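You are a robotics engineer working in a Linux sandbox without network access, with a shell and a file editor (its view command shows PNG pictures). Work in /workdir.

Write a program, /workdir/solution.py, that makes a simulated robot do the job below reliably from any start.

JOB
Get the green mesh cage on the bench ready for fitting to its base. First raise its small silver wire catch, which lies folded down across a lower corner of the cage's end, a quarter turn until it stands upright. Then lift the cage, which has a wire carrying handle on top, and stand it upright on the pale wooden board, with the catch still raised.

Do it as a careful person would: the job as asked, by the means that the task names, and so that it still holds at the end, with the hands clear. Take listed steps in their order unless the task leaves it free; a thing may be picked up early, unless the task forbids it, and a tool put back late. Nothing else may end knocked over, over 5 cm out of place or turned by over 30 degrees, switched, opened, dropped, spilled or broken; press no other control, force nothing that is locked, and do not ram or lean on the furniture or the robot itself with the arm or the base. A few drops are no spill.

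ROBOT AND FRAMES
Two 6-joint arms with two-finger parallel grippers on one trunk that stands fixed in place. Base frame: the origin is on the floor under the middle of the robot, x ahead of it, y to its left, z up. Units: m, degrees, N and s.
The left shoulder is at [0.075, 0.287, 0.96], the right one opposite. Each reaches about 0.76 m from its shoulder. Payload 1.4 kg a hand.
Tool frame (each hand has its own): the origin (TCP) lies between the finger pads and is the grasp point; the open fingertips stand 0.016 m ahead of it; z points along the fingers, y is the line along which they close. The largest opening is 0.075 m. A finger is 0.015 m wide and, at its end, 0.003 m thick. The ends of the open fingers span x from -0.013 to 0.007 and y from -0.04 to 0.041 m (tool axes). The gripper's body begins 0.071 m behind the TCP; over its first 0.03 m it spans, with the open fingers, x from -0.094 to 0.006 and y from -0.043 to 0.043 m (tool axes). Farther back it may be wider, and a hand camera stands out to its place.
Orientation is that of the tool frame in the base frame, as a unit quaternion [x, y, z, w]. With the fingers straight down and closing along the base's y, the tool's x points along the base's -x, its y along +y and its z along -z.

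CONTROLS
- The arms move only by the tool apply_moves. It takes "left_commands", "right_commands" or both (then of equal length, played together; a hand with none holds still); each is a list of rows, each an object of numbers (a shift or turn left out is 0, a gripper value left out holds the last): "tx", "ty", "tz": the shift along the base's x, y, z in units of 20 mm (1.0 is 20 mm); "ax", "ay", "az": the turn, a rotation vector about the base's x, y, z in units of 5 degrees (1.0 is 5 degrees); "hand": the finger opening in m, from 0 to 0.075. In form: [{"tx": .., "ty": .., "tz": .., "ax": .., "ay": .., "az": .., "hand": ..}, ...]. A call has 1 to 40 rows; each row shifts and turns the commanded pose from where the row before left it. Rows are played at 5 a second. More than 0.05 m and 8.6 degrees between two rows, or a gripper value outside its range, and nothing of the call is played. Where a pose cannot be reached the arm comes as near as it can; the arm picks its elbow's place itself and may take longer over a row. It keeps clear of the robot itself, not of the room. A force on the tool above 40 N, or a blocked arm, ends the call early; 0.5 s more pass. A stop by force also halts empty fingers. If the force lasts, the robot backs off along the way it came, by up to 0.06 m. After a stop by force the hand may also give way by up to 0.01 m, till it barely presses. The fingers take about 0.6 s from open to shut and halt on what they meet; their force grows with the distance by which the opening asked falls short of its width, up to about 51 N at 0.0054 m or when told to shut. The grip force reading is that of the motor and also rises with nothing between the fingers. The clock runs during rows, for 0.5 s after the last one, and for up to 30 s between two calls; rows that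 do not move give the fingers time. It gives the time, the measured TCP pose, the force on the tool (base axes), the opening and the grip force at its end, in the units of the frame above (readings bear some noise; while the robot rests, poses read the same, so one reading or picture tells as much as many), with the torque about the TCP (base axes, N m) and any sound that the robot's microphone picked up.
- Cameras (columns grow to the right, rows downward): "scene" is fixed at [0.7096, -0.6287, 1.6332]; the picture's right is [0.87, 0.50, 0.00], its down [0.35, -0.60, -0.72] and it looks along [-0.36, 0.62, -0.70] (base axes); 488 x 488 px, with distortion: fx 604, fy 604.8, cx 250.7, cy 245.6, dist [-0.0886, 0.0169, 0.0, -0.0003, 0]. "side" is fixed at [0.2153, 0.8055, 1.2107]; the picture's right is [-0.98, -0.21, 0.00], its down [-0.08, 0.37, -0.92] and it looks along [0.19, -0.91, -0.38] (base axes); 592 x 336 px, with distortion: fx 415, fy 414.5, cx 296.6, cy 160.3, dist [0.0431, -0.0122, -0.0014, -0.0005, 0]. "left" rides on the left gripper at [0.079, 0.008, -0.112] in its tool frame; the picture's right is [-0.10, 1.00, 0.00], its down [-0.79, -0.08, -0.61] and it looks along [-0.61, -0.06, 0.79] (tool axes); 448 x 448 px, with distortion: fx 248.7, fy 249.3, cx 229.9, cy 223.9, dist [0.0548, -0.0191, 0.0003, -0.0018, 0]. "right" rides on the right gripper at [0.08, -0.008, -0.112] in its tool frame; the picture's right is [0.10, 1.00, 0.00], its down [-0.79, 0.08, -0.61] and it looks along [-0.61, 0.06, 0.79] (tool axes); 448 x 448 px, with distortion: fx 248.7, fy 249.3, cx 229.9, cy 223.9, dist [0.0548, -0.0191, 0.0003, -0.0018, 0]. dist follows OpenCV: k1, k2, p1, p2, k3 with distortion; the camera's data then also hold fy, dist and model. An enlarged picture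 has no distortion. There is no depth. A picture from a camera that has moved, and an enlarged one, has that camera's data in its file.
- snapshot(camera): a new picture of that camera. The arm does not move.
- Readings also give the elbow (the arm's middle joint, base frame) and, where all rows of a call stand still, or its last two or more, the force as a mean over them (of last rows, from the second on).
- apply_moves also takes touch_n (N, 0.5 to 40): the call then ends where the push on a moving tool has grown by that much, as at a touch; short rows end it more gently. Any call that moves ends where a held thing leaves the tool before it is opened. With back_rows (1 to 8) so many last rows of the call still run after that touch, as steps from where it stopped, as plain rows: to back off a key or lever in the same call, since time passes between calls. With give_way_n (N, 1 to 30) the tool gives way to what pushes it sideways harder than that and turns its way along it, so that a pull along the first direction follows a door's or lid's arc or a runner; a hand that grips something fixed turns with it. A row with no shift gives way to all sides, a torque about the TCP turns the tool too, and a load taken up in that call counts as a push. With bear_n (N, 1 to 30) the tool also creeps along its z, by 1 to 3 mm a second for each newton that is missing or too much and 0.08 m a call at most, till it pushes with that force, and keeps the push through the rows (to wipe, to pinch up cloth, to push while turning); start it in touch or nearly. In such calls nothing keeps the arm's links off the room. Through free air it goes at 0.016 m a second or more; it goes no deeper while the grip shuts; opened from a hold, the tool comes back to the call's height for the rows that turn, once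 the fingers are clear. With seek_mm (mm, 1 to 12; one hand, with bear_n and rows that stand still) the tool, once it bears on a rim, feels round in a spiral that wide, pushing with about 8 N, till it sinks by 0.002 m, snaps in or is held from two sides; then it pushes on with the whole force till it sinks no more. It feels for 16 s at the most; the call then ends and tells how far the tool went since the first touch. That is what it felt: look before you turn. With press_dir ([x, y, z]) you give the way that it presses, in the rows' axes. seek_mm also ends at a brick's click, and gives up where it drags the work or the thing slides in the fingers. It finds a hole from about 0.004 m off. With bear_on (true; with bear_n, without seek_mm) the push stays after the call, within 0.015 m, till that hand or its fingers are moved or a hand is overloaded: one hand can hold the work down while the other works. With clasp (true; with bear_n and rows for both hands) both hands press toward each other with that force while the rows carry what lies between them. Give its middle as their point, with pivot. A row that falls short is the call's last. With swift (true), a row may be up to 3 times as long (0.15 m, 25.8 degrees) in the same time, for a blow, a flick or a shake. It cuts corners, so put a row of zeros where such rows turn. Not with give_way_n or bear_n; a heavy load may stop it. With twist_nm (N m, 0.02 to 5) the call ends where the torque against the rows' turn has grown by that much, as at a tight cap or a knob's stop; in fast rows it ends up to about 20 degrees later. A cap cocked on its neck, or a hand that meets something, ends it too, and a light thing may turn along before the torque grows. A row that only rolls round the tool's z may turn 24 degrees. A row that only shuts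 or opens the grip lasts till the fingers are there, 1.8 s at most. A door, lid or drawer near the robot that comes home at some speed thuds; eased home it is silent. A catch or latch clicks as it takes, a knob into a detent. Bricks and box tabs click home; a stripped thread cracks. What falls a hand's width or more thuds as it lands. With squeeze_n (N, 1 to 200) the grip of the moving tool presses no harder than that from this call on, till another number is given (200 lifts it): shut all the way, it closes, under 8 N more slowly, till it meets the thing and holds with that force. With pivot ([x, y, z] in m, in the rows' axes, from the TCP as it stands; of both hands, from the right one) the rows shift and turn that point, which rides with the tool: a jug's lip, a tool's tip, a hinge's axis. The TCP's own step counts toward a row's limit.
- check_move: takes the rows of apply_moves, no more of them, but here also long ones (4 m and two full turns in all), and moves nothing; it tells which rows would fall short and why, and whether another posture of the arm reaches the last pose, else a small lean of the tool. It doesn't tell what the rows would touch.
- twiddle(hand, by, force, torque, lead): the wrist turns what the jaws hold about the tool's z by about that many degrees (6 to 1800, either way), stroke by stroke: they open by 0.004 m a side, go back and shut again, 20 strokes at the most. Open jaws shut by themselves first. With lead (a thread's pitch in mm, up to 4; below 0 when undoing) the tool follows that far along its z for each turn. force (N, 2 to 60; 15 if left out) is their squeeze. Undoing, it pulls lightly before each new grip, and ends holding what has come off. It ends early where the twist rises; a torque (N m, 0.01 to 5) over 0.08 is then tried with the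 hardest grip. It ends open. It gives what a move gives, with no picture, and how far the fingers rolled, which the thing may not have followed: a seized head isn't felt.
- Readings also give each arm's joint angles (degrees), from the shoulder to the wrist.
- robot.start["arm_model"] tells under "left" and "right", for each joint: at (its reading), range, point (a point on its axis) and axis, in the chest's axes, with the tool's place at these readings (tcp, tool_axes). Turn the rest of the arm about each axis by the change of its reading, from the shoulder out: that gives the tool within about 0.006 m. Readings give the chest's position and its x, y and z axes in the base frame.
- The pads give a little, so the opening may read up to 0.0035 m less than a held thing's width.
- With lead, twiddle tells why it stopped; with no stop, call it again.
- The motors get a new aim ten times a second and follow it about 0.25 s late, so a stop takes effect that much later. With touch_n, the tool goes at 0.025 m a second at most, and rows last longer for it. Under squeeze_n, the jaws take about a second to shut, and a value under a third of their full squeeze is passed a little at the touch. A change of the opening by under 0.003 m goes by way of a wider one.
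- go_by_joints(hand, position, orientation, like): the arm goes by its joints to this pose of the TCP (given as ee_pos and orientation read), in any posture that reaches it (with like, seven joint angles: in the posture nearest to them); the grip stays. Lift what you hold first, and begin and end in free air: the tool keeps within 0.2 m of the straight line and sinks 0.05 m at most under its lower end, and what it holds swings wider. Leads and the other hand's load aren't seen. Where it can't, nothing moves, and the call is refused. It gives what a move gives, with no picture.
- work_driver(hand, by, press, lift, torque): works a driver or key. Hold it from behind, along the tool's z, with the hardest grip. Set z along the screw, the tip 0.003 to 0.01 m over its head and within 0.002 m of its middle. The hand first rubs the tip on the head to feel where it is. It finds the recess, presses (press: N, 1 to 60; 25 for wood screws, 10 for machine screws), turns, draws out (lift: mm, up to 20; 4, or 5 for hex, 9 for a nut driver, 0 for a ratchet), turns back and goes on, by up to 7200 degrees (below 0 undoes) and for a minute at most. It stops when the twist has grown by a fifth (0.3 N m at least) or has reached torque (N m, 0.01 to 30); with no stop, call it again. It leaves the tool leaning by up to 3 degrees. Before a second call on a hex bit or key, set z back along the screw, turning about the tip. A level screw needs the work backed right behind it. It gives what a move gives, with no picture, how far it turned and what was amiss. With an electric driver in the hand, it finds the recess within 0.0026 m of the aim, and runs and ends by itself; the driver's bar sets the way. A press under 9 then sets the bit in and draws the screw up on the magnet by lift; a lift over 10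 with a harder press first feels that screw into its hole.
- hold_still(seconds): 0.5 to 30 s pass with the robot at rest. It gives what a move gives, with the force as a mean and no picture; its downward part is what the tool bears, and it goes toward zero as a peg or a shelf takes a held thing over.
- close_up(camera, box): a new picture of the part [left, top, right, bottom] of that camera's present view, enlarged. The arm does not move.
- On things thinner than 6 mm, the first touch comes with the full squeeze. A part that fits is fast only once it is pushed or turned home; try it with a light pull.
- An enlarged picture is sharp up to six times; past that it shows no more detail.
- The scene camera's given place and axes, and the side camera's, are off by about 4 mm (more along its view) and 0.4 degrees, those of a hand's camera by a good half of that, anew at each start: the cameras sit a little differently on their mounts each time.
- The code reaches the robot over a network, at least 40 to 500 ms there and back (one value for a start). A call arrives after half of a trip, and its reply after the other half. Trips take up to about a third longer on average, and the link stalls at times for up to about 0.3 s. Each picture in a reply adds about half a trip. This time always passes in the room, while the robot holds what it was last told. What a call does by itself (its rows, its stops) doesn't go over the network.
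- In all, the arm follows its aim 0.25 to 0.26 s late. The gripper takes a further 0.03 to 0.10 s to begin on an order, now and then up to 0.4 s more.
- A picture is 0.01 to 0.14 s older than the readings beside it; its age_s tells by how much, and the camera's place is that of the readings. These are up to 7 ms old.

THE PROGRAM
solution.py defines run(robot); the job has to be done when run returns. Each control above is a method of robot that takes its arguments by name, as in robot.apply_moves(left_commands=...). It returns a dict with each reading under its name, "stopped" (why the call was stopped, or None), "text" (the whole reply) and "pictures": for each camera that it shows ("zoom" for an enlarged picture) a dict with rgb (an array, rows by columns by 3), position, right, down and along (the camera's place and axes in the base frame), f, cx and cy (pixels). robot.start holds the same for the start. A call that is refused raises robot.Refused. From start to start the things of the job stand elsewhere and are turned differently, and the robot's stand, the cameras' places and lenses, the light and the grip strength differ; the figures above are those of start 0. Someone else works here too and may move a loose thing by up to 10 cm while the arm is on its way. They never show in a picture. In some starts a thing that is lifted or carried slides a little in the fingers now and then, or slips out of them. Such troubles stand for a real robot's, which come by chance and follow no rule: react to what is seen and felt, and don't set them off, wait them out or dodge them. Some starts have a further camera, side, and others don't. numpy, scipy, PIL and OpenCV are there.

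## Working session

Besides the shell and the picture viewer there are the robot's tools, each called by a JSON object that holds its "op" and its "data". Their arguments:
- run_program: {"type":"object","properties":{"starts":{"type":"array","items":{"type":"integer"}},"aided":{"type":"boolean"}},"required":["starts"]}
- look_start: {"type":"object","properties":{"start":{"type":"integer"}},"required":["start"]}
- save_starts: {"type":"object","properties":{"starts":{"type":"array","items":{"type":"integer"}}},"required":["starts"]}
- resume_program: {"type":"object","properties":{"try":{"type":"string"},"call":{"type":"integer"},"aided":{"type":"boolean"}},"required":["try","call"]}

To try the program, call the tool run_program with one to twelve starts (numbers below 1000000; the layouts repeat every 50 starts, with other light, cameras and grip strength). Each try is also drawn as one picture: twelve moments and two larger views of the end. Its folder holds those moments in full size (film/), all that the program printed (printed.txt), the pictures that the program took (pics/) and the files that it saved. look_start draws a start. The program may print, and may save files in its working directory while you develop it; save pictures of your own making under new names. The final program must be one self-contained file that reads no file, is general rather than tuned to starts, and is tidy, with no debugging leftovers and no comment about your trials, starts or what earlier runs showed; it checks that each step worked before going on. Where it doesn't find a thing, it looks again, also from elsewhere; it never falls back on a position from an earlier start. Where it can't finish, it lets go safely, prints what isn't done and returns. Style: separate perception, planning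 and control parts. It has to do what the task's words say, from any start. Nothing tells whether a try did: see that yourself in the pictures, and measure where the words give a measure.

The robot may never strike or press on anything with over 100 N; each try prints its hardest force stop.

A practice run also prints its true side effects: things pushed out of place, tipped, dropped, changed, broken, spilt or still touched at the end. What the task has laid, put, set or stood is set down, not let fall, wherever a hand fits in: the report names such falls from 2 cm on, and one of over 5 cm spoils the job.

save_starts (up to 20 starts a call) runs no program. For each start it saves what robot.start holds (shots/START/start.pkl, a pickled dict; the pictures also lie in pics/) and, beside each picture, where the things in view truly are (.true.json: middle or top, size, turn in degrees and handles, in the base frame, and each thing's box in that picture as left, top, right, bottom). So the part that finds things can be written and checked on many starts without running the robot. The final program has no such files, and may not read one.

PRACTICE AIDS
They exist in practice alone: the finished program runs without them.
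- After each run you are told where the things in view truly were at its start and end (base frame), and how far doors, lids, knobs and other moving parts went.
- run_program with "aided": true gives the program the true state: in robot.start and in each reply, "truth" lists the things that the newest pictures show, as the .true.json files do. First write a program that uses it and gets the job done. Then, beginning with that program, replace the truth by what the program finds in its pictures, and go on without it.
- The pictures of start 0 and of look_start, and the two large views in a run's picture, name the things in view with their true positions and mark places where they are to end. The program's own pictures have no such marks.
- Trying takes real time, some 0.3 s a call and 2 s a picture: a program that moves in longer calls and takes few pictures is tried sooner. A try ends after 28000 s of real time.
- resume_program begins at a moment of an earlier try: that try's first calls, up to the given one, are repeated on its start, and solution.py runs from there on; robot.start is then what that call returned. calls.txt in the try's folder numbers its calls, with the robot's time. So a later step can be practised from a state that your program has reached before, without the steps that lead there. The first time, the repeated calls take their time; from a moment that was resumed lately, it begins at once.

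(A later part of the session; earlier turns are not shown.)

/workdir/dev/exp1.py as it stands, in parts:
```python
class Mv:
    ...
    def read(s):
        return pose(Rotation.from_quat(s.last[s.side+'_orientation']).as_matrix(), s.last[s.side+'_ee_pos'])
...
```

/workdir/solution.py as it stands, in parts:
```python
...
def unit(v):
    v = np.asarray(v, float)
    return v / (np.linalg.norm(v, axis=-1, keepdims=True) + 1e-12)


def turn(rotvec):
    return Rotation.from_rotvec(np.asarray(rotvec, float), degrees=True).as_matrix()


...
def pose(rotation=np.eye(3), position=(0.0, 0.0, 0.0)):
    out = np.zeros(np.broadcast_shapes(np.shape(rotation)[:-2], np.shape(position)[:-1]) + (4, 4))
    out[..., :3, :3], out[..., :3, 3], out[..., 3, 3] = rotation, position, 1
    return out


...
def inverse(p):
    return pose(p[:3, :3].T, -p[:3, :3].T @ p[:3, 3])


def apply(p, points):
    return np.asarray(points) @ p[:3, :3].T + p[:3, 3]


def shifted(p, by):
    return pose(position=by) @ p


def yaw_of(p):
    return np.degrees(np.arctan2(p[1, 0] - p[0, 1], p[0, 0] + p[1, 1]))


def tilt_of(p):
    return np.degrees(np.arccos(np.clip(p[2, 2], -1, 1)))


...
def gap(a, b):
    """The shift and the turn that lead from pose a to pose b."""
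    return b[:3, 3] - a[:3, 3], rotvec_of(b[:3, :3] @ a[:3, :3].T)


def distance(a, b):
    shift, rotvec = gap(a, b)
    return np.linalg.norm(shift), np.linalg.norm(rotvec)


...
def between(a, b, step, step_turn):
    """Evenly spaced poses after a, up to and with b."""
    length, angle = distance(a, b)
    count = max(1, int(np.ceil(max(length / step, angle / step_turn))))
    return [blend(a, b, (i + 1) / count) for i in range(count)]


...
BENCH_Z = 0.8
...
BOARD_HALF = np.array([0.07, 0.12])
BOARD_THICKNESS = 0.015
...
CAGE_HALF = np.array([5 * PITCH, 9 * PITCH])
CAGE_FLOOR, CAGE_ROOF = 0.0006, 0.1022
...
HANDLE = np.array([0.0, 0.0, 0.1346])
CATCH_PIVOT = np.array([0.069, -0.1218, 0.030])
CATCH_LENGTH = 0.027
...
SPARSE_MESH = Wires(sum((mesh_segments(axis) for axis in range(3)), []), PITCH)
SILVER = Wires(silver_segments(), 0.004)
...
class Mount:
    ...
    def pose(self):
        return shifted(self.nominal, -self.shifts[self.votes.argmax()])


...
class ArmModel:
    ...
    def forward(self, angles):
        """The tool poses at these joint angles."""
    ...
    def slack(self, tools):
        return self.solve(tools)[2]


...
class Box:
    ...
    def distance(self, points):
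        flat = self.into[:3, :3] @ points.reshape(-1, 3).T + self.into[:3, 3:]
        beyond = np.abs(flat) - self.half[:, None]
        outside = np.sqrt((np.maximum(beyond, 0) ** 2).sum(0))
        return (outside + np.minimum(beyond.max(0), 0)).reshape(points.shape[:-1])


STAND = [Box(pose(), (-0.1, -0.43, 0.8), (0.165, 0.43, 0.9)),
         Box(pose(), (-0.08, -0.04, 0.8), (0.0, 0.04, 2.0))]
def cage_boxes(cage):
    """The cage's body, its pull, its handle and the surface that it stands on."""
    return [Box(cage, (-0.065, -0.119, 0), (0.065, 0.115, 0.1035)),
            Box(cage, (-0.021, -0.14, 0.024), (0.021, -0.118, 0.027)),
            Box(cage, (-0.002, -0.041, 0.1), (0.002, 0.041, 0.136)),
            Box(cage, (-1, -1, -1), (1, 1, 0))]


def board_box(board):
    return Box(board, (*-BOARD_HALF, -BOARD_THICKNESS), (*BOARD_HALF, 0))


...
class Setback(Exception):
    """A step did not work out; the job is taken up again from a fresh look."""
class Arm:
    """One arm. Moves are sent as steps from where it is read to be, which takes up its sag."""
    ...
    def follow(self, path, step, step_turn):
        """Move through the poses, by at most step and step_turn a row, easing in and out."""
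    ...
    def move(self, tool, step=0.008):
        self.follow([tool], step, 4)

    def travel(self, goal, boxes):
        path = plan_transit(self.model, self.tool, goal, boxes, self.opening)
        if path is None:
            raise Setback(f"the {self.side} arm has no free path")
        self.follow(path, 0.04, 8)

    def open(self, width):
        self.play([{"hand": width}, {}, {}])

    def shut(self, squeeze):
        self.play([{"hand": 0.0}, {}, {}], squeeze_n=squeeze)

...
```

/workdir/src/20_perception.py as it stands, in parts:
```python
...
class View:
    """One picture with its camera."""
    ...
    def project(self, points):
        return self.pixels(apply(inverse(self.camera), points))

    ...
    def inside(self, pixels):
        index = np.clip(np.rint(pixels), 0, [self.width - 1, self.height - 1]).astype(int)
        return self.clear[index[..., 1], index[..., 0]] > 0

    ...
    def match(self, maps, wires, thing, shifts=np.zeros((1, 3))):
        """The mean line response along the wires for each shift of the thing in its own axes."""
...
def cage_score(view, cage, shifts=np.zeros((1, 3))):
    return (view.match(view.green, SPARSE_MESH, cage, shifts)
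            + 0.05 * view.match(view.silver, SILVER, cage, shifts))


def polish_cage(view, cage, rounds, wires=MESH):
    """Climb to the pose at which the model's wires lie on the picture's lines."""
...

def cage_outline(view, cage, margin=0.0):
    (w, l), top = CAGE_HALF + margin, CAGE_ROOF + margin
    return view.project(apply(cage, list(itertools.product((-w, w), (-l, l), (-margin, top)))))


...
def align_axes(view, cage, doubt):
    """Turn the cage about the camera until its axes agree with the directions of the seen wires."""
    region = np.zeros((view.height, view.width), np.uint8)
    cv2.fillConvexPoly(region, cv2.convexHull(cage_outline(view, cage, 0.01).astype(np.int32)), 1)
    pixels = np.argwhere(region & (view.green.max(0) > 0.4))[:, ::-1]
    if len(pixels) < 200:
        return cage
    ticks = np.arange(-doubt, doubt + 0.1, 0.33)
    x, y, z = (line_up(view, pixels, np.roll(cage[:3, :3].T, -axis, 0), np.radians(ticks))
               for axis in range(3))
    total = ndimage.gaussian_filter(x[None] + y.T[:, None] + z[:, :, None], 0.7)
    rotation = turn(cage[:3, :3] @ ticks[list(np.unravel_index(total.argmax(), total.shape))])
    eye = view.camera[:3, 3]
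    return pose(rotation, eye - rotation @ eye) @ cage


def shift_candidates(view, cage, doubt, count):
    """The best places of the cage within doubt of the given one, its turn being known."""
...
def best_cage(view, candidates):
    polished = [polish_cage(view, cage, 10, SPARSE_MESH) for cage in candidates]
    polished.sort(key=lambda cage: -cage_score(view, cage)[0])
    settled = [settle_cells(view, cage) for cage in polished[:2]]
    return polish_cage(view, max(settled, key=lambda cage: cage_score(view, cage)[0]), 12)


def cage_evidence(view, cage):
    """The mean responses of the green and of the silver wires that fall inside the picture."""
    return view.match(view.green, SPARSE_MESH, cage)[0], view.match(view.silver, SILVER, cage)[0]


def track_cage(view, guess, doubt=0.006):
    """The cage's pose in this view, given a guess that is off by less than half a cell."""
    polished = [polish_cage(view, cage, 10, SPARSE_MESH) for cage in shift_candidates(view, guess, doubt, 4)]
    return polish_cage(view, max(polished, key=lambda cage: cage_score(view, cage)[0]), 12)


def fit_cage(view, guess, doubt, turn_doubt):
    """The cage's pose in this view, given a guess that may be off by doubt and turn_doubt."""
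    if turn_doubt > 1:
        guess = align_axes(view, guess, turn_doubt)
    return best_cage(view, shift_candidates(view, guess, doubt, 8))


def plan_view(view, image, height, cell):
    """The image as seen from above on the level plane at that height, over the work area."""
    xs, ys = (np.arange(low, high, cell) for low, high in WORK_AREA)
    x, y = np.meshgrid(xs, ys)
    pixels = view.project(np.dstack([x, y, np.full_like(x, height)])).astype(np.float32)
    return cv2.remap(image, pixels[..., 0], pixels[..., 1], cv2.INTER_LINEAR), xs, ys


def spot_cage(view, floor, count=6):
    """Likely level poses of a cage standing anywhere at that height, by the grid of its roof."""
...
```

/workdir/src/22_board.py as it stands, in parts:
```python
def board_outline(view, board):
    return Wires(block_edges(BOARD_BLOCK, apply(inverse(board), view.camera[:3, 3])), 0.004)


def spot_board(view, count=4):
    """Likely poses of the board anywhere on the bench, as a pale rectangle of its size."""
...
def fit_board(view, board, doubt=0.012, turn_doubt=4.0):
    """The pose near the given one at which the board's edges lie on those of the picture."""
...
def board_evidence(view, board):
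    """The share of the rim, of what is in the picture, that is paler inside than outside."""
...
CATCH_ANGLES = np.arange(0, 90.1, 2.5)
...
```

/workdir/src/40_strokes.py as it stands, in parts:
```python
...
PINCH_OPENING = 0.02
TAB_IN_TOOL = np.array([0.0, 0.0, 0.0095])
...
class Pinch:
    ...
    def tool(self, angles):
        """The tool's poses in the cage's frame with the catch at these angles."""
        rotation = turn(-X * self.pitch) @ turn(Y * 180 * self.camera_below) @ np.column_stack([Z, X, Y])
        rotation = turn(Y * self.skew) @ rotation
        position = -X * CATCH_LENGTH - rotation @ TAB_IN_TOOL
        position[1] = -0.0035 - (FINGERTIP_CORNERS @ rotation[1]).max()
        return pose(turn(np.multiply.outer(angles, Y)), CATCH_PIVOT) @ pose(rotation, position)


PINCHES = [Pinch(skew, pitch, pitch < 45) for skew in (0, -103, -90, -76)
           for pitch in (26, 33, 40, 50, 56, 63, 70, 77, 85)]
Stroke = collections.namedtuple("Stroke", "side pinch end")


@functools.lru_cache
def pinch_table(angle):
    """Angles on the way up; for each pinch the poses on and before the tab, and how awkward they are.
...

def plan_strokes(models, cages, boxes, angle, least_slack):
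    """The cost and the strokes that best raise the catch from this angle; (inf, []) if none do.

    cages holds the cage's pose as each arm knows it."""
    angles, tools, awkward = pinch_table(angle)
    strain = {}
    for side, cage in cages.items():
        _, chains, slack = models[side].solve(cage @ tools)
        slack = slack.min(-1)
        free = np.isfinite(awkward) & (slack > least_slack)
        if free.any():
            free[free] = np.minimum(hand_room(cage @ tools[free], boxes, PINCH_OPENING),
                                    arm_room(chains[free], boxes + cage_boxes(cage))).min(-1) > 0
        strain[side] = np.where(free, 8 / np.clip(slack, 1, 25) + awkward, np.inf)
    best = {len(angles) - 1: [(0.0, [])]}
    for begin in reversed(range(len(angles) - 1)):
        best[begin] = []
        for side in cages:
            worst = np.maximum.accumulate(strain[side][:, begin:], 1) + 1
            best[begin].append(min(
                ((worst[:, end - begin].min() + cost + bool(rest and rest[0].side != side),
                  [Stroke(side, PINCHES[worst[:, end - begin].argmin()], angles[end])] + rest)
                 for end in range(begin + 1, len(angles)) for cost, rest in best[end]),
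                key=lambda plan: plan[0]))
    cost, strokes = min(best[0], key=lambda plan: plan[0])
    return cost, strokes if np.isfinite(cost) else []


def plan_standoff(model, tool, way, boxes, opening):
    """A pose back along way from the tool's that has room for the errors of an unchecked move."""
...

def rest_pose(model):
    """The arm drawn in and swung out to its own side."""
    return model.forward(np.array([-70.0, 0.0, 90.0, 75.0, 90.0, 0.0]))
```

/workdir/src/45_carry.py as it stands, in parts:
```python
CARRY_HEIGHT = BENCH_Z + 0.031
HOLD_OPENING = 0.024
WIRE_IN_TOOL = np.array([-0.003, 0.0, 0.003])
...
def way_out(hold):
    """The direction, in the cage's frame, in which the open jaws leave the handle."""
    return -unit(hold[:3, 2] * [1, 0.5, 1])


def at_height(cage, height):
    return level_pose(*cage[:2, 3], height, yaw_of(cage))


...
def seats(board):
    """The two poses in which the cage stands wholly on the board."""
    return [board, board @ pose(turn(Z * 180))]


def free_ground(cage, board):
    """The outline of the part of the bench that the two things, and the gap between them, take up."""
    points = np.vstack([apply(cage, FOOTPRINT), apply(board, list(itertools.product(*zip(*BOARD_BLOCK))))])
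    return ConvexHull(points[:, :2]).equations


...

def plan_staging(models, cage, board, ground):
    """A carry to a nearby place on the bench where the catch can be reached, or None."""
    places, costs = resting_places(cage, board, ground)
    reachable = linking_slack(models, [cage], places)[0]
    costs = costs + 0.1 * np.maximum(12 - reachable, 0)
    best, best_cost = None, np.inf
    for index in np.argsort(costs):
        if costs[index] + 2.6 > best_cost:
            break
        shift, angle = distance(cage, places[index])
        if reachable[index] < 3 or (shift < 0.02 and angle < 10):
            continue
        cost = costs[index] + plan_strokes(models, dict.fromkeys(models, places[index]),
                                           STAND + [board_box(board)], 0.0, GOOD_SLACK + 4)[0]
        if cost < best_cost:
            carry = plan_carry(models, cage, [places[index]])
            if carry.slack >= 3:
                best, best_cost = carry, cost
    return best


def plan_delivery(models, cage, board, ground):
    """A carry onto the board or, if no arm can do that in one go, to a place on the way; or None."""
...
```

```bash
cd /workdir; python3 - <<'E'
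p=open('src/20_perception.py').read()
a=p.index("def cage_evidence"); b=p.index("def plan_view")
p=p[:a]+'''def cage_evidence(view, cage):
    """The mean response of the green wires that are in sight."""
    return view.match(view.green, SPARSE_MESH, cage)[0]


def track_cage(view, guess):
    """The cage's pose in this view, given a guess that is off by about half a cell at most."""
    def merit(cage):
        shift, angle = distance(guess, cage)
        return cage_score(view, cage)[0] - 2 * shift - 0.01 * angle

    polished = [polish_cage(view, cage, 10, SPARSE_MESH) for cage in shift_candidates(view, guess, 0.009, 6)]
    return polish_cage(view, max(polished, key=merit), 12)


def fit_cage(view, guess, doubt, turn_doubt):
    """The cage's pose in this view, given a guess that may be off by doubt and turn_doubt."""
    return best_cage(view, shift_candidates(view, align_axes(view, guess, turn_doubt), doubt, 8)
                     + shift_candidates(view, guess, doubt, 5))


'''+p[b:]
p=p.replace('''def cage_outline(view, cage, margin=0.0):
    (w, l), top = CAGE_HALF + margin, CAGE_ROOF + margin
    return view.project(apply(cage, list(itertools.product((-w, w), (-l, l), (-margin, top)))))
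''','''def cage_corners(cage, margin=0.0):
    (w, l), top = CAGE_HALF + margin, CAGE_ROOF + margin
    return apply(cage, list(itertools.product((-w, w), (-l, l), (-margin, top))))
''').replace('''    cv2.fillConvexPoly(region, cv2.convexHull(cage_outline(view, cage, 0.01).astype(np.int32)), 1)
''','''    outline = view.project(cage_corners(cage, 0.01)).astype(np.int32)
    cv2.fillConvexPoly(region, cv2.convexHull(outline), 1)
''')
open('src/20_perception.py','w').write(p)
s=open('src/40_strokes.py').read()
s=s.replace('''        return pose(turn(np.multiply.outer(angles, Y)), CATCH_PIVOT) @ pose(rotation, position)
''','''        return pose(turn(np.multiply.outer(angles, Y)), CATCH_PIVOT) @ pose(rotation, position)

    def angle(self, tool, expected):
        """The catch's angle, given the pose in the cage's frame of the tool that holds its tab."""
        angles = expected + np.arange(-40, 40, 0.5)
        strips = turn(np.outer(angles, Y)) @ -X
        if self.by_faces:
            return angles[np.abs(strips @ tool[:3, 1]).argmax()]
        return angles[np.abs((CATCH_PIVOT + CATCH_LENGTH * strips - tool[:3, 3]) @ tool[:3, 1]).argmin()]
''')
s=s.replace("def plan_strokes(models, cages, boxes, angle, least_slack):","def plan_strokes(models, cages, boxes, angle, least_slack, ready=None):").replace('''as each arm knows it."""''','''as each arm knows it; ready is a stroke that an arm is poised for."""''')
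s=s.replace('''1) + 1
''','''1) + 1
            if begin == 0 and ready and ready.side == side:
                worst[PINCHES.index(ready.pinch)] -= 0.7
''')
s=s.replace('''def rest_pose''','''def twist_path(cage, tool, by):
    """Tool poses that swing a held tab about the catch's pivot, easing rather than pressing the cage."""
    shares = np.linspace(0, 1, 13)[1:]
    pivot = cage @ pose(position=CATCH_PIVOT)
    path = pivot @ pose(turn(np.outer(shares * by, Y))) @ inverse(pivot) @ tool
    return shifted(path, np.outer(np.sin(np.pi * shares), Z) * min(abs(by) / 45, 1) * 0.002)


def lookout_poses(model):
    """Poses from which the hand's camera overlooks the bench."""
    return model.forward(np.array([(swivel, -5, 95, 70, 90, 0) for swivel in (35.0, 10.0, 55.0)]))


def rest_pose''')
open('src/40_strokes.py','w').write(s)
c=open('src/45_carry.py').read()
c=c.replace("def plan_staging(models, cage, board, ground):","def plan_staging(models, cage, board, ground, angle):").replace("shift, angle = distance(cage, places[index])","shift, turned = distance(cage, places[index])").replace("and angle < 10","and turned < 10").replace("[board_box(board)], 0.0,","[board_box(board)], angle,")
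open('src/45_carry.py','w').write(c)
b=open('src/22_board.py').read()
b+='''def find_board(view, known):
    """The board's pose, or None if it is not clearly in view; known is a list of former poses."""
    fits = [fit_board(view, guess) for guess in known + spot_board(view)]
    board = max(fits, key=lambda fit: board_evidence(view, fit)
                + view.match(view.broad_edges, board_outline(view, fit), fit)[0])
    return board if board_evidence(view, board) > 0.8 else None


def face_flap(view, cage):
    """Of the fitted cage and the same turned end for end, the one that has the flap where it is."""
    def merit(option):
        return (cage_evidence(view, option) + 0.2 * view.match(view.silver, SILVER, option)[0]
                + 0.5 * catch_scores(view, option).max())

    return max((cage, best_cage(view, shift_candidates(view, cage @ pose(turn(Z * 180)), 0.006, 2))), key=merit)


'''
open('src/22_board.py','w').write(b)
E
cat > src/26_camera.py <<'E'
SEEN = 0.22


class Camera:
    """A camera at rest that overlooks the bench, with a correction for the error in its pose."""

    def __init__(self, robot, name):
        self.robot, self.name = robot, name
        self.correction = pose()
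        self.calibrated = False
        self.picture = robot.start["pictures"][name]

    def view(self, picture):
        view = View(picture)
        view.camera = self.correction @ view.camera
        return view

    def look(self):
        self.picture = self.robot.snapshot(camera=self.name)["pictures"][self.name]
        return self.view(self.picture)

    def zoom(self, points):
        """An enlarged view that holds as much of these points as the camera sees."""
        whole = self.view(self.picture)
        size = np.array([whole.width, whole.height])
        pixels = np.clip(whole.project(points), 0, size)
        half = (size - 2) / 2 * np.clip((np.ptp(pixels, axis=0) / size).max(), 1 / 6, 1)
        middle = np.clip((pixels.min(0) + pixels.max(0)) / 2, half, size - 1 - half)
        box = [int(value) for value in (*(middle - half), *(middle + half))]
        return self.view(self.robot.close_up(camera=self.name, box=box)["pictures"]["zoom"])

    def sight_cage(self, guess, doubt=0.02, turn_doubt=5):
        """An enlarged view, the cage's pose in it near the guess, and the evidence for that pose."""
        view = self.zoom(cage_corners(guess, 0.02))
        cage = fit_cage(view, guess, doubt, turn_doubt)
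        return view, cage, cage_evidence(view, cage)

    def find_cage(self, known):
        """The cage's pose anywhere in view, or None; known is a list of former poses."""
        whole = self.look()
        for guess in [best_cage(whole, spot_cage(whole, BENCH_Z + BOARD_THICKNESS / 3))] + known:
            view, cage, evidence = self.sight_cage(guess, 0.03, 8)
            if evidence > SEEN + 0.08:
                return face_flap(view, cage)
        return None

    def catch_scores(self, cage):
        """The evidence for each of CATCH_ANGLES, or None if the catch's end is not in view."""
        view = self.zoom(apply(cage, CATCH_PIVOT + 0.04 * Y) + 0.115 * np.vstack([np.eye(3), -np.eye(3)]))
        cage = track_cage(view, cage)
        if cage_evidence(view, cage) < SEEN or not view.inside(view.project(apply(cage, CATCH_PIVOT))):
            return None
        return catch_scores(view, cage)

    def calibrate(self, seen, actual):
        self.correction = actual @ inverse(seen) @ self.correction
        self.calibrated = True

    def level(self, cage, floor):
        """Correct this camera so that the cage, as it sees it, stands level at that height."""
        eye = self.view(self.picture).camera[:3, 3]
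        rotation = turn(unit(np.cross(cage[:3, 2], Z)) * tilt_of(cage))
        levelled = pose(rotation, eye - rotation @ eye) @ cage
        levelled[2, 3] = floor
        self.calibrate(cage, levelled)
        return levelled


E
cat > src/70_job.py <<'E'
UPRIGHT = 84.0
TAB_SQUEEZE, HANDLE_SQUEEZE = 12, 200
FACE_WIDTHS, EDGE_WIDTHS, HANDLE_WIDTHS = (0.0005, 0.0035), (0.005, 0.0095), (0.0006, 0.007)


class Job:
    """What is known of the bench, and the steps that change it."""

    def __init__(self, robot):
        self.robot = robot
        self.arms = {side: Arm(robot, side) for side in ("left", "right")}
        self.models = {side: arm.model for side, arm in self.arms.items()}
        self.cameras = [Camera(robot, name) for name in ("scene", "side") if name in robot.start["pictures"]]
        self.cage = self.board = self.ground = None
        self.sighted = {}  # the cage as each hand camera last saw it, in the frame of that arm's readings
        self.angle = 0.0
        self.deliveries = 0

    # ---------------------------------------------------------------- looking

    def cage_for(self, side):
        return self.sighted.get(side, self.cage)

    def obstacles(self, side):
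        if self.cage is None or self.board is None:
            return STAND + [Box(pose(), (0.2, -1, 0), (1, 1, BENCH_Z + 0.15))]
        return STAND + [board_box(self.board)] + cage_boxes(self.cage_for(side))

    def floor_under(self, cage):
        over = self.board is not None and (np.abs(apply(inverse(self.board), cage[:3, 3])[:2]) < BOARD_HALF).all()
        return BENCH_Z + BOARD_THICKNESS * over

    def rest_arms(self, but=None):
        for side, arm in self.arms.items():
            if arm is not but and distance(arm.tool, rest_pose(arm.model))[0] > 0.04:
                arm.travel(rest_pose(arm.model), self.obstacles(side))

    def viewpoints(self):
        """The fixed cameras and then, for as long as more are asked for, the hand cameras."""
        yield from self.cameras
        for side, arm in self.arms.items():
            self.rest_arms(but=arm)
            for lookout in lookout_poses(arm.model):
                arm.travel(lookout, self.obstacles(side))
                yield Camera(self.robot, side)

    def survey(self):
        """With the arms out of the way, find the cage and the board and read the catch's angle."""
        self.rest_arms()
        cage = board = None
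        scores = []
        for camera in self.viewpoints():
            found = camera.find_cage([known for known in (cage, self.cage) if known is not None][:1])
            if found is not None:
                if not camera.calibrated and cage is not None and distance(found, cage)[1] < 10:
                    camera.calibrate(found, cage)
                elif not camera.calibrated:
                    found = camera.level(found, self.floor_under(found))
                cage = found if cage is None else cage
                scores.append(camera.catch_scores(cage))
            if board is None:
                board = find_board(camera.view(camera.picture), [] if self.board is None else [self.board])
            if cage is not None and board is not None and camera not in self.cameras[:-1]:
                break
        else:
            raise Setback(f"the {'cage' if cage is None else 'board'} was not found")
        if self.cage is None or distance(self.cage, cage)[0] > 0.02 or distance(self.cage, cage)[1] > 5:
            self.sighted = {}
        self.cage, self.board = cage, board
        if self.ground is None:
            self.ground = free_ground(cage, board)
        self.read_catch([score for score in scores if score is not None])
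        self.rest_arms()

    def read_catch(self, scores):
        """Change the catch's believed angle where the pictures clearly show another."""
        if scores:
            total = np.mean(scores, 0)
            if total.max() > total[np.abs(CATCH_ANGLES - np.clip(self.angle, 0, 90)) <= 5].max() + 0.05:
                self.angle = CATCH_ANGLES[total.argmax()]

    def sight(self, arm, doubt=None, learn=False):
        """Find the cage in the hand's camera: close to where it was, or within doubt of that."""
        view, guess = arm.look(learn), self.cage_for(arm.side)
        cage = fit_cage(view, guess, doubt, 7) if doubt else track_cage(view, guess)
        if not doubt and cage_evidence(view, cage) < SEEN + 0.03:
            cage = fit_cage(view, guess, 0.02, 4)
        if cage_evidence(view, cage) < SEEN:
            self.sighted.pop(arm.side, None)
            raise Setback(f"the {arm.side} hand's camera does not see the cage where it should be")
        self.sighted[arm.side] = cage
        return view

    def watch_cage(self):
        """Measure the pose of the cage in the hand with the fixed camera that sees it best."""
        sightings = []
        for camera in self.cameras:
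            if camera.calibrated and all(evidence < 2 * SEEN for _, _, evidence in sightings):
                sightings.append(camera.sight_cage(self.cage))
        _, cage, evidence = max(sightings, key=lambda sighting: sighting[2], default=(None, None, 0))
        if evidence > SEEN:
            self.cage = cage

    def watch_board(self):
        """Look for the board again, and return how it has moved."""
        for camera in self.cameras:
            board = find_board(camera.look(), [self.board])
            if board is not None:
                board = min(seats(board), key=lambda seat: distance(seat, self.board)[1])
                motion, self.board = board @ inverse(self.board), board
                return motion
        return pose()

    # ---------------------------------------------------------------- reaching

    def poise(self, arm, grip, way, opening):
        """Bring the open jaws near a grip, given in the cage's frame, and find the cage from there."""
        self.rest_arms(but=arm)
        if arm.opening > 0.05:
            arm.look(learn=True)
        arm.open(opening)
        cage, boxes = self.cage_for(arm.side), self.obstacles(arm.side)
        arm.travel(plan_standoff(arm.model, cage @ grip, cage[:3, :3] @ way, boxes, opening), boxes)
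        view = self.sight(arm, doubt=0.03, learn=True)
        if distance(cage @ grip, self.sighted[arm.side] @ grip)[0] > 0.04:
            raise Setback("the cage is not where it was")
        return view

    def close_in(self, arm, grip, way):
        """Steer the open jaws onto the grip by the hand's camera, in shrinking steps."""
        for back, tolerance in ((0.018, 0.005), (0.006, 0.003), (0.0, 0.002)):
            target = shifted(grip, back * way)
            for _ in range(5):
                arm.move(self.sighted[arm.side] @ target, 0.004 + back / 4)
                self.sight(arm, learn=back > 0.01)
                miss = np.abs(gap(target, inverse(self.sighted[arm.side]) @ arm.tool)[0]).max()
                if miss < tolerance:
                    break
            if miss > 2 * tolerance:
                raise Setback(f"the {arm.side} hand does not get to its grip")

    def let_go(self, arm, way, opening):
        arm.open(opening)
        arm.move(shifted(arm.tool, self.cage_for(arm.side)[:3, :3] @ way * 0.025))

    # ---------------------------------------------------------------- the catch

    def next_stroke(self, least_slack, ready=None):
        strokes = plan_strokes(self.models, {side: self.cage_for(side) for side in self.arms},
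                               STAND + [board_box(self.board)], self.angle, least_slack, ready)[1]
        return strokes[0] if strokes else None

    def feel_catch(self, arm, pinch, doubt=None):
        """Check that the jaws hold the tab, and tell the catch's angle from where they are."""
        low, high = FACE_WIDTHS if pinch.by_faces else EDGE_WIDTHS
        if not low < arm.opening < high:
            raise Setback("the jaws do not hold the catch")
        self.sight(arm, doubt)
        self.angle = pinch.angle(inverse(self.sighted[arm.side]) @ arm.tool, self.angle)

    def twist(self, arm, stroke):
        """Swing the held tab up to the stroke's end."""
        for _ in range(3):
            path = twist_path(self.sighted[arm.side], arm.tool, stroke.end - self.angle)
            path = path[np.minimum.accumulate(arm.model.slack(path)) > 0]
            if not len(path):
                break
            self.angle += gap(arm.tool, path[-1])[1] @ self.sighted[arm.side][:3, 1]
            arm.follow(path, 0.004, 4)
            self.feel_catch(arm, stroke.pinch, doubt=0.015)
            if self.angle > stroke.end - 5:
                break

    def raise_catch(self):
        ready = None
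        for _ in range(10):
            stroke = self.next_stroke(2.0, ready)
            if stroke is None:
                raise Setback("the catch is out of reach")
            arm, grip = self.arms[stroke.side], stroke.pinch.tool(self.angle)
            if ready and (ready.side, ready.pinch) == (stroke.side, stroke.pinch):
                try:
                    self.close_in(arm, grip, -Y)
                    arm.shut(TAB_SQUEEZE)
                    self.feel_catch(arm, stroke.pinch)
                    self.twist(arm, stroke)
                finally:
                    self.let_go(arm, -Y, PINCH_OPENING)
                ready = None
            else:
                view = self.poise(arm, grip, -Y, PINCH_OPENING)
                self.read_catch([catch_scores(view, self.sighted[arm.side])])
                ready = stroke
            if self.angle >= UPRIGHT:
                return

    # ---------------------------------------------------------------- carrying

    def holds_handle(self, arm):
        return HANDLE_WIDTHS[0] < arm.opening < HANDLE_WIDTHS[1]

    def tote(self, arm, goal, step=0.015):
        """Move the held cage to a pose, and look where it has got to."""
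        cage, tool = self.cage, arm.tool
        offset = apply(tool, WIRE_IN_TOOL) - apply(cage, HANDLE)
        hold = inverse(shifted(cage, offset)) @ tool
        path = shifted(np.array(between(cage, goal, 0.01, 3)), offset) @ hold
        if arm.model.slack(path).min() < min(arm.model.slack(tool), 0) - 1:
            raise Setback(f"the {arm.side} arm cannot take the cage there")
        try:
            arm.follow(path, step, 4)
        finally:
            self.cage = shifted(arm.tool @ inverse(hold), -offset)
        if not self.holds_handle(arm):
            raise Setback("the cage has left the fingers")
        self.watch_cage()

    def fly(self, arm, goal):
        """Take the held cage to just above the goal, low and level, checking it on the way."""
        self.tote(arm, at_height(self.cage, CARRY_HEIGHT), 0.008)
        for station in between(at_height(self.cage, CARRY_HEIGHT), at_height(goal, CARRY_HEIGHT), 0.1, 30):
            if cage_corners(self.cage)[:, 2].min() < CARRY_HEIGHT - 0.008:
                self.tote(arm, at_height(self.cage, CARRY_HEIGHT), 0.008)
            self.tote(arm, station)

    def land(self, arm, goal):
        """Line the held cage up over the goal and lower it until it stands."""
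        for height in (0.013, 0.007):
            for _ in range(4):
                self.tote(arm, shifted(goal, height * Z), 0.005)
                if np.abs(cage_corners(self.cage) - cage_corners(goal))[:, :2].max() < height / 2:
                    break
        for _ in range(4):
            self.tote(arm, at_height(self.cage, goal[2, 3] - 0.002), 0.003)
            if self.cage[2, 3] < goal[2, 3] + 0.002:
                break

    def carry(self, plan):
        """Take the cage by its handle to the plan's goal, or else put it back where it was."""
        arm, way, goal, origin = self.arms[plan.side], way_out(plan.hold), plan.goal, self.cage
        follows_board = self.floor_under(goal) > BENCH_Z
        self.poise(arm, plan.hold, way, HOLD_OPENING)
        try:
            self.close_in(arm, plan.hold, way)
            arm.shut(HANDLE_SQUEEZE)
            if not self.holds_handle(arm):
                raise Setback("the jaws do not hold the handle")
            self.watch_cage()
            self.sighted = {}
            try:
                for _ in range(3):
                    self.fly(arm, goal)
                    motion = self.watch_board()
                    goal = motion @ goal if follows_board else goal
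                    if np.linalg.norm((goal - self.cage)[:2, 3]) < 0.03:
                        break
                self.land(arm, goal)
            except Setback:
                if self.holds_handle(arm):
                    self.fly(arm, origin)
                    self.land(arm, origin)
                raise
        finally:
            self.let_go(arm, way, HOLD_OPENING)

    # ---------------------------------------------------------------- the whole

    def is_placed(self):
        """Whether the cage stands level on the board; a wider overhang passes once it was redone."""
        corners = apply(inverse(self.board), cage_corners(self.cage))
        overhang = (np.abs(corners[:, :2]) - BOARD_HALF).max()
        return tilt_of(self.cage) < 2.5 and overhang < (0.003 if self.deliveries < 3 else 0.012)

    def step(self):
        """Look, and do the next thing that is needed. Returns True once nothing is."""
        self.survey()
        if self.angle < UPRIGHT and self.next_stroke(4.5):
            self.raise_catch()
            return False
        if self.angle < UPRIGHT:
            print("The catch is out of reach where the cage stands; turning the cage to face an arm.")
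            plan = plan_staging(self.models, self.cage, self.board, self.ground, self.angle)
        elif self.is_placed():
            return True
        else:
            plan = plan_delivery(self.models, self.cage, self.board, self.ground)
            self.deliveries += 1
        if plan is None:
            raise Setback("no arm can carry the cage from where it stands")
        self.carry(plan)
        return False


def run(robot):
    job = Job(robot)
    for _ in range(14):
        try:
            if job.step():
                print("Done: the catch is raised and the cage stands on the board.")
                return
        except (Setback, robot.Refused) as setback:
            print(f"Setback: {setback}.")
    print("Not done")
E
cat > dev/logwrap.py <<'E'

# ---- dev only ----
import pickle as _pickle, time as _time
_inner_run = run
_dbg = open('dbg.txt','w'); _L=[None]
def _p(*a): print(*a,file=_dbg,flush=True)
def _ps(c): return 'None' if c is None else f'({c[0,3]*1e3:.0f},{c[1,3]*1e3:.0f},{c[2,3]*1e3:.1f} y{yaw_of(c):.1f} t{tilt_of(c):.1f})'
def _tr():
    for n,k,r in _L[0].log[:-4:-1]:
        T={t['name']:t for t in r.get('truth',[])}
        if 'mesh cage' in T:
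            c=T['mesh cage']; return f"TRUE {c['handles'][0][:2]} z{c['foot_top_z'][0]} y{c['yaw']} t{c['tilt']} c{T.get('green cage catch',{}).get('now')} f{T.get('green cage flap',{}).get('now')}"
    return ''
def _wrap(cls,name,after):
    f=getattr(cls,name)
    def g(s,*a,**k):
        pre=dict(getattr(s,'sighted',{}),cage=getattr(s,'cage',None))
        try: r=f(s,*a,**k)
        except Exception as e: _p(f'#{len(_L[0].log)-1}',name,'RAISED',repr(e),_tr()); raise
        _p(f'#{len(_L[0].log)-1}',name,after(s,r,pre,*a,**k)); return r
    setattr(cls,name,g)
def _sight(s,v,pre,arm,*a,**k):
    c=s.sighted[arm.side]; g=pre.get(arm.side,pre['cage']); t=inverse(c)@arm.tool
    return f"{arm.side[0]} e{cage_evidence(v,c):.2f} d{distance(inverse(g)@arm.tool,t)[0]*1e3:.0f} r{distance(g,c)[1]:.1f} tip{np.round(apply(t,TAB_IN_TOOL)*1e3,1)} o{arm.opening} sl{arm.model.slack(arm.tool):.0f} {_tr()}"
_wrap(Job,'sight',_sight)
_wrap(Job,'survey',lambda s,r,pre:f'cage{_ps(s.cage)} board{_ps(s.board)} angle {s.angle} {_tr()}')
_wrap(Job,'read_catch',lambda s,r,pre,sc:str([(float(CATCH_ANGLES[x.argmax()]),round(float(x.max()),2),round(float(x[abs(CATCH_ANGLES-CATCH_ANGLES[x.argmax()])>10].max()),2)) for x in sc])+f' -> {s.angle}')
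_wrap(Job,'feel_catch',lambda s,r,pre,*a,**k:f'{s.angle:.1f}')
_wrap(Job,'next_stroke',lambda s,r,pre,*a,**k:r and (r.side,r.pinch.skew,r.pinch.pitch,round(r.end)))
_wrap(Job,'tote',lambda s,r,pre,arm,goal,*a,**k:f'goal{_ps(goal)} got{_ps(s.cage)} o{arm.opening} sl{arm.model.slack(arm.tool):.0f} {_tr()}')
_wrap(Job,'watch_board',lambda s,r,pre:_ps(s.board))
_wrap(Job,'carry',lambda s,r,pre,p:f'{p.side} sl{p.slack:.0f} tilt{180-tilt_of(p.hold):.0f} {_tr()}')
_wrap(Camera,'sight_cage',lambda s,r,pre,g,*a,**k:f'  {s.name} e{r[2]:.2f} d{distance(g,r[1])[0]*1e3:.0f} r{distance(g,r[1])[1]:.1f}')
class _Log:
    def __init__(s, robot):
        s._r = robot; s.start = robot.start; s.Refused = robot.Refused; s.log = [('start', {}, robot.start)]
    def __getattr__(s, name):
        f = getattr(s._r, name)
        def g(**k):
            r = f(**k); s.log.append((name, k, {a: b for a, b in dict(r).items()})); return r
        return g
def run(robot):
    L = _L[0] = _Log(robot)
    try: _inner_run(L)
    finally: _pickle.dump(L.log, open('log.pkl', 'wb')); _p('cpu',_time.process_time())
E
cat src/*.py dev/logwrap.py > solution.py; python3 -m pyflakes solution.py 2>/dev/null; python3 -c "import solution"; df -h /workdir | tail -1
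```

```text
/dev/vda        252G  1.8G   80G   3% /
```

{"op": "run_program", "data": {"starts": [6], "aided": true}}

```text
start 6: the program ran to its end; ended at 735 s after 311 calls; force stops 0; side effects: none; picture: runs/011_start6/film.png
truly, at the start (base frame, m): green cage catch middle [0.381, -0.093, 0.83], turned to -0.0 degrees (shut 0.0, open 90.0); mesh cage middle [0.474, -0.001, 0.869], turned -67.0 degrees; cage base board middle [0.438, 0.248, 0.807], turned -82.0 degrees; green cage flap middle [0.366, -0.043, 0.852], turned to -0.0 degrees (shut 0.0, open 230.0)
truly, at the end (base frame, m): green cage catch middle [0.525, 0.137, 0.861], turned to 90.0 degrees (shut 0.0, open 90.0); mesh cage middle [0.441, 0.246, 0.884], turned 9.0 degrees; cage base board middle [0.438, 0.248, 0.807], turned -82.0 degrees
truly, parts that move: green cage catch turns from 0 (shut) to 90 (open) degrees: -0 at the start, -0 to 90 on the way, 90 at the end; green cage flap turns from 0 (shut) to 230 (open) degrees: -0 at the start, -0 to 0.1 on the way, 0.1 at the end; long-nose pliers handle turns from 0 (shut) to 30 (open) degrees: 0 at the start, 0 to 0 on the way, 0 at the end
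Setback: the right hand's camera does not see the cage where it should be.
Setback: the right hand's camera does not see the cage where it should be.
Setback: the right hand's camera does not see the cage where it should be.
Setback: the right hand's camera does not see the cage where it should be.
Setback: the right hand's camera does not see the cage where it should be.
Setback: the right hand's camera does not see the cage where it should be.
Setback: the right hand's camera does not see the cage where it should be.
Setback: the board was not found.
Setback: the board was not found.
Setback: the board was not found.
Setback: the board was not found.
Done: the catch is raised and the cage stands on the board.
```

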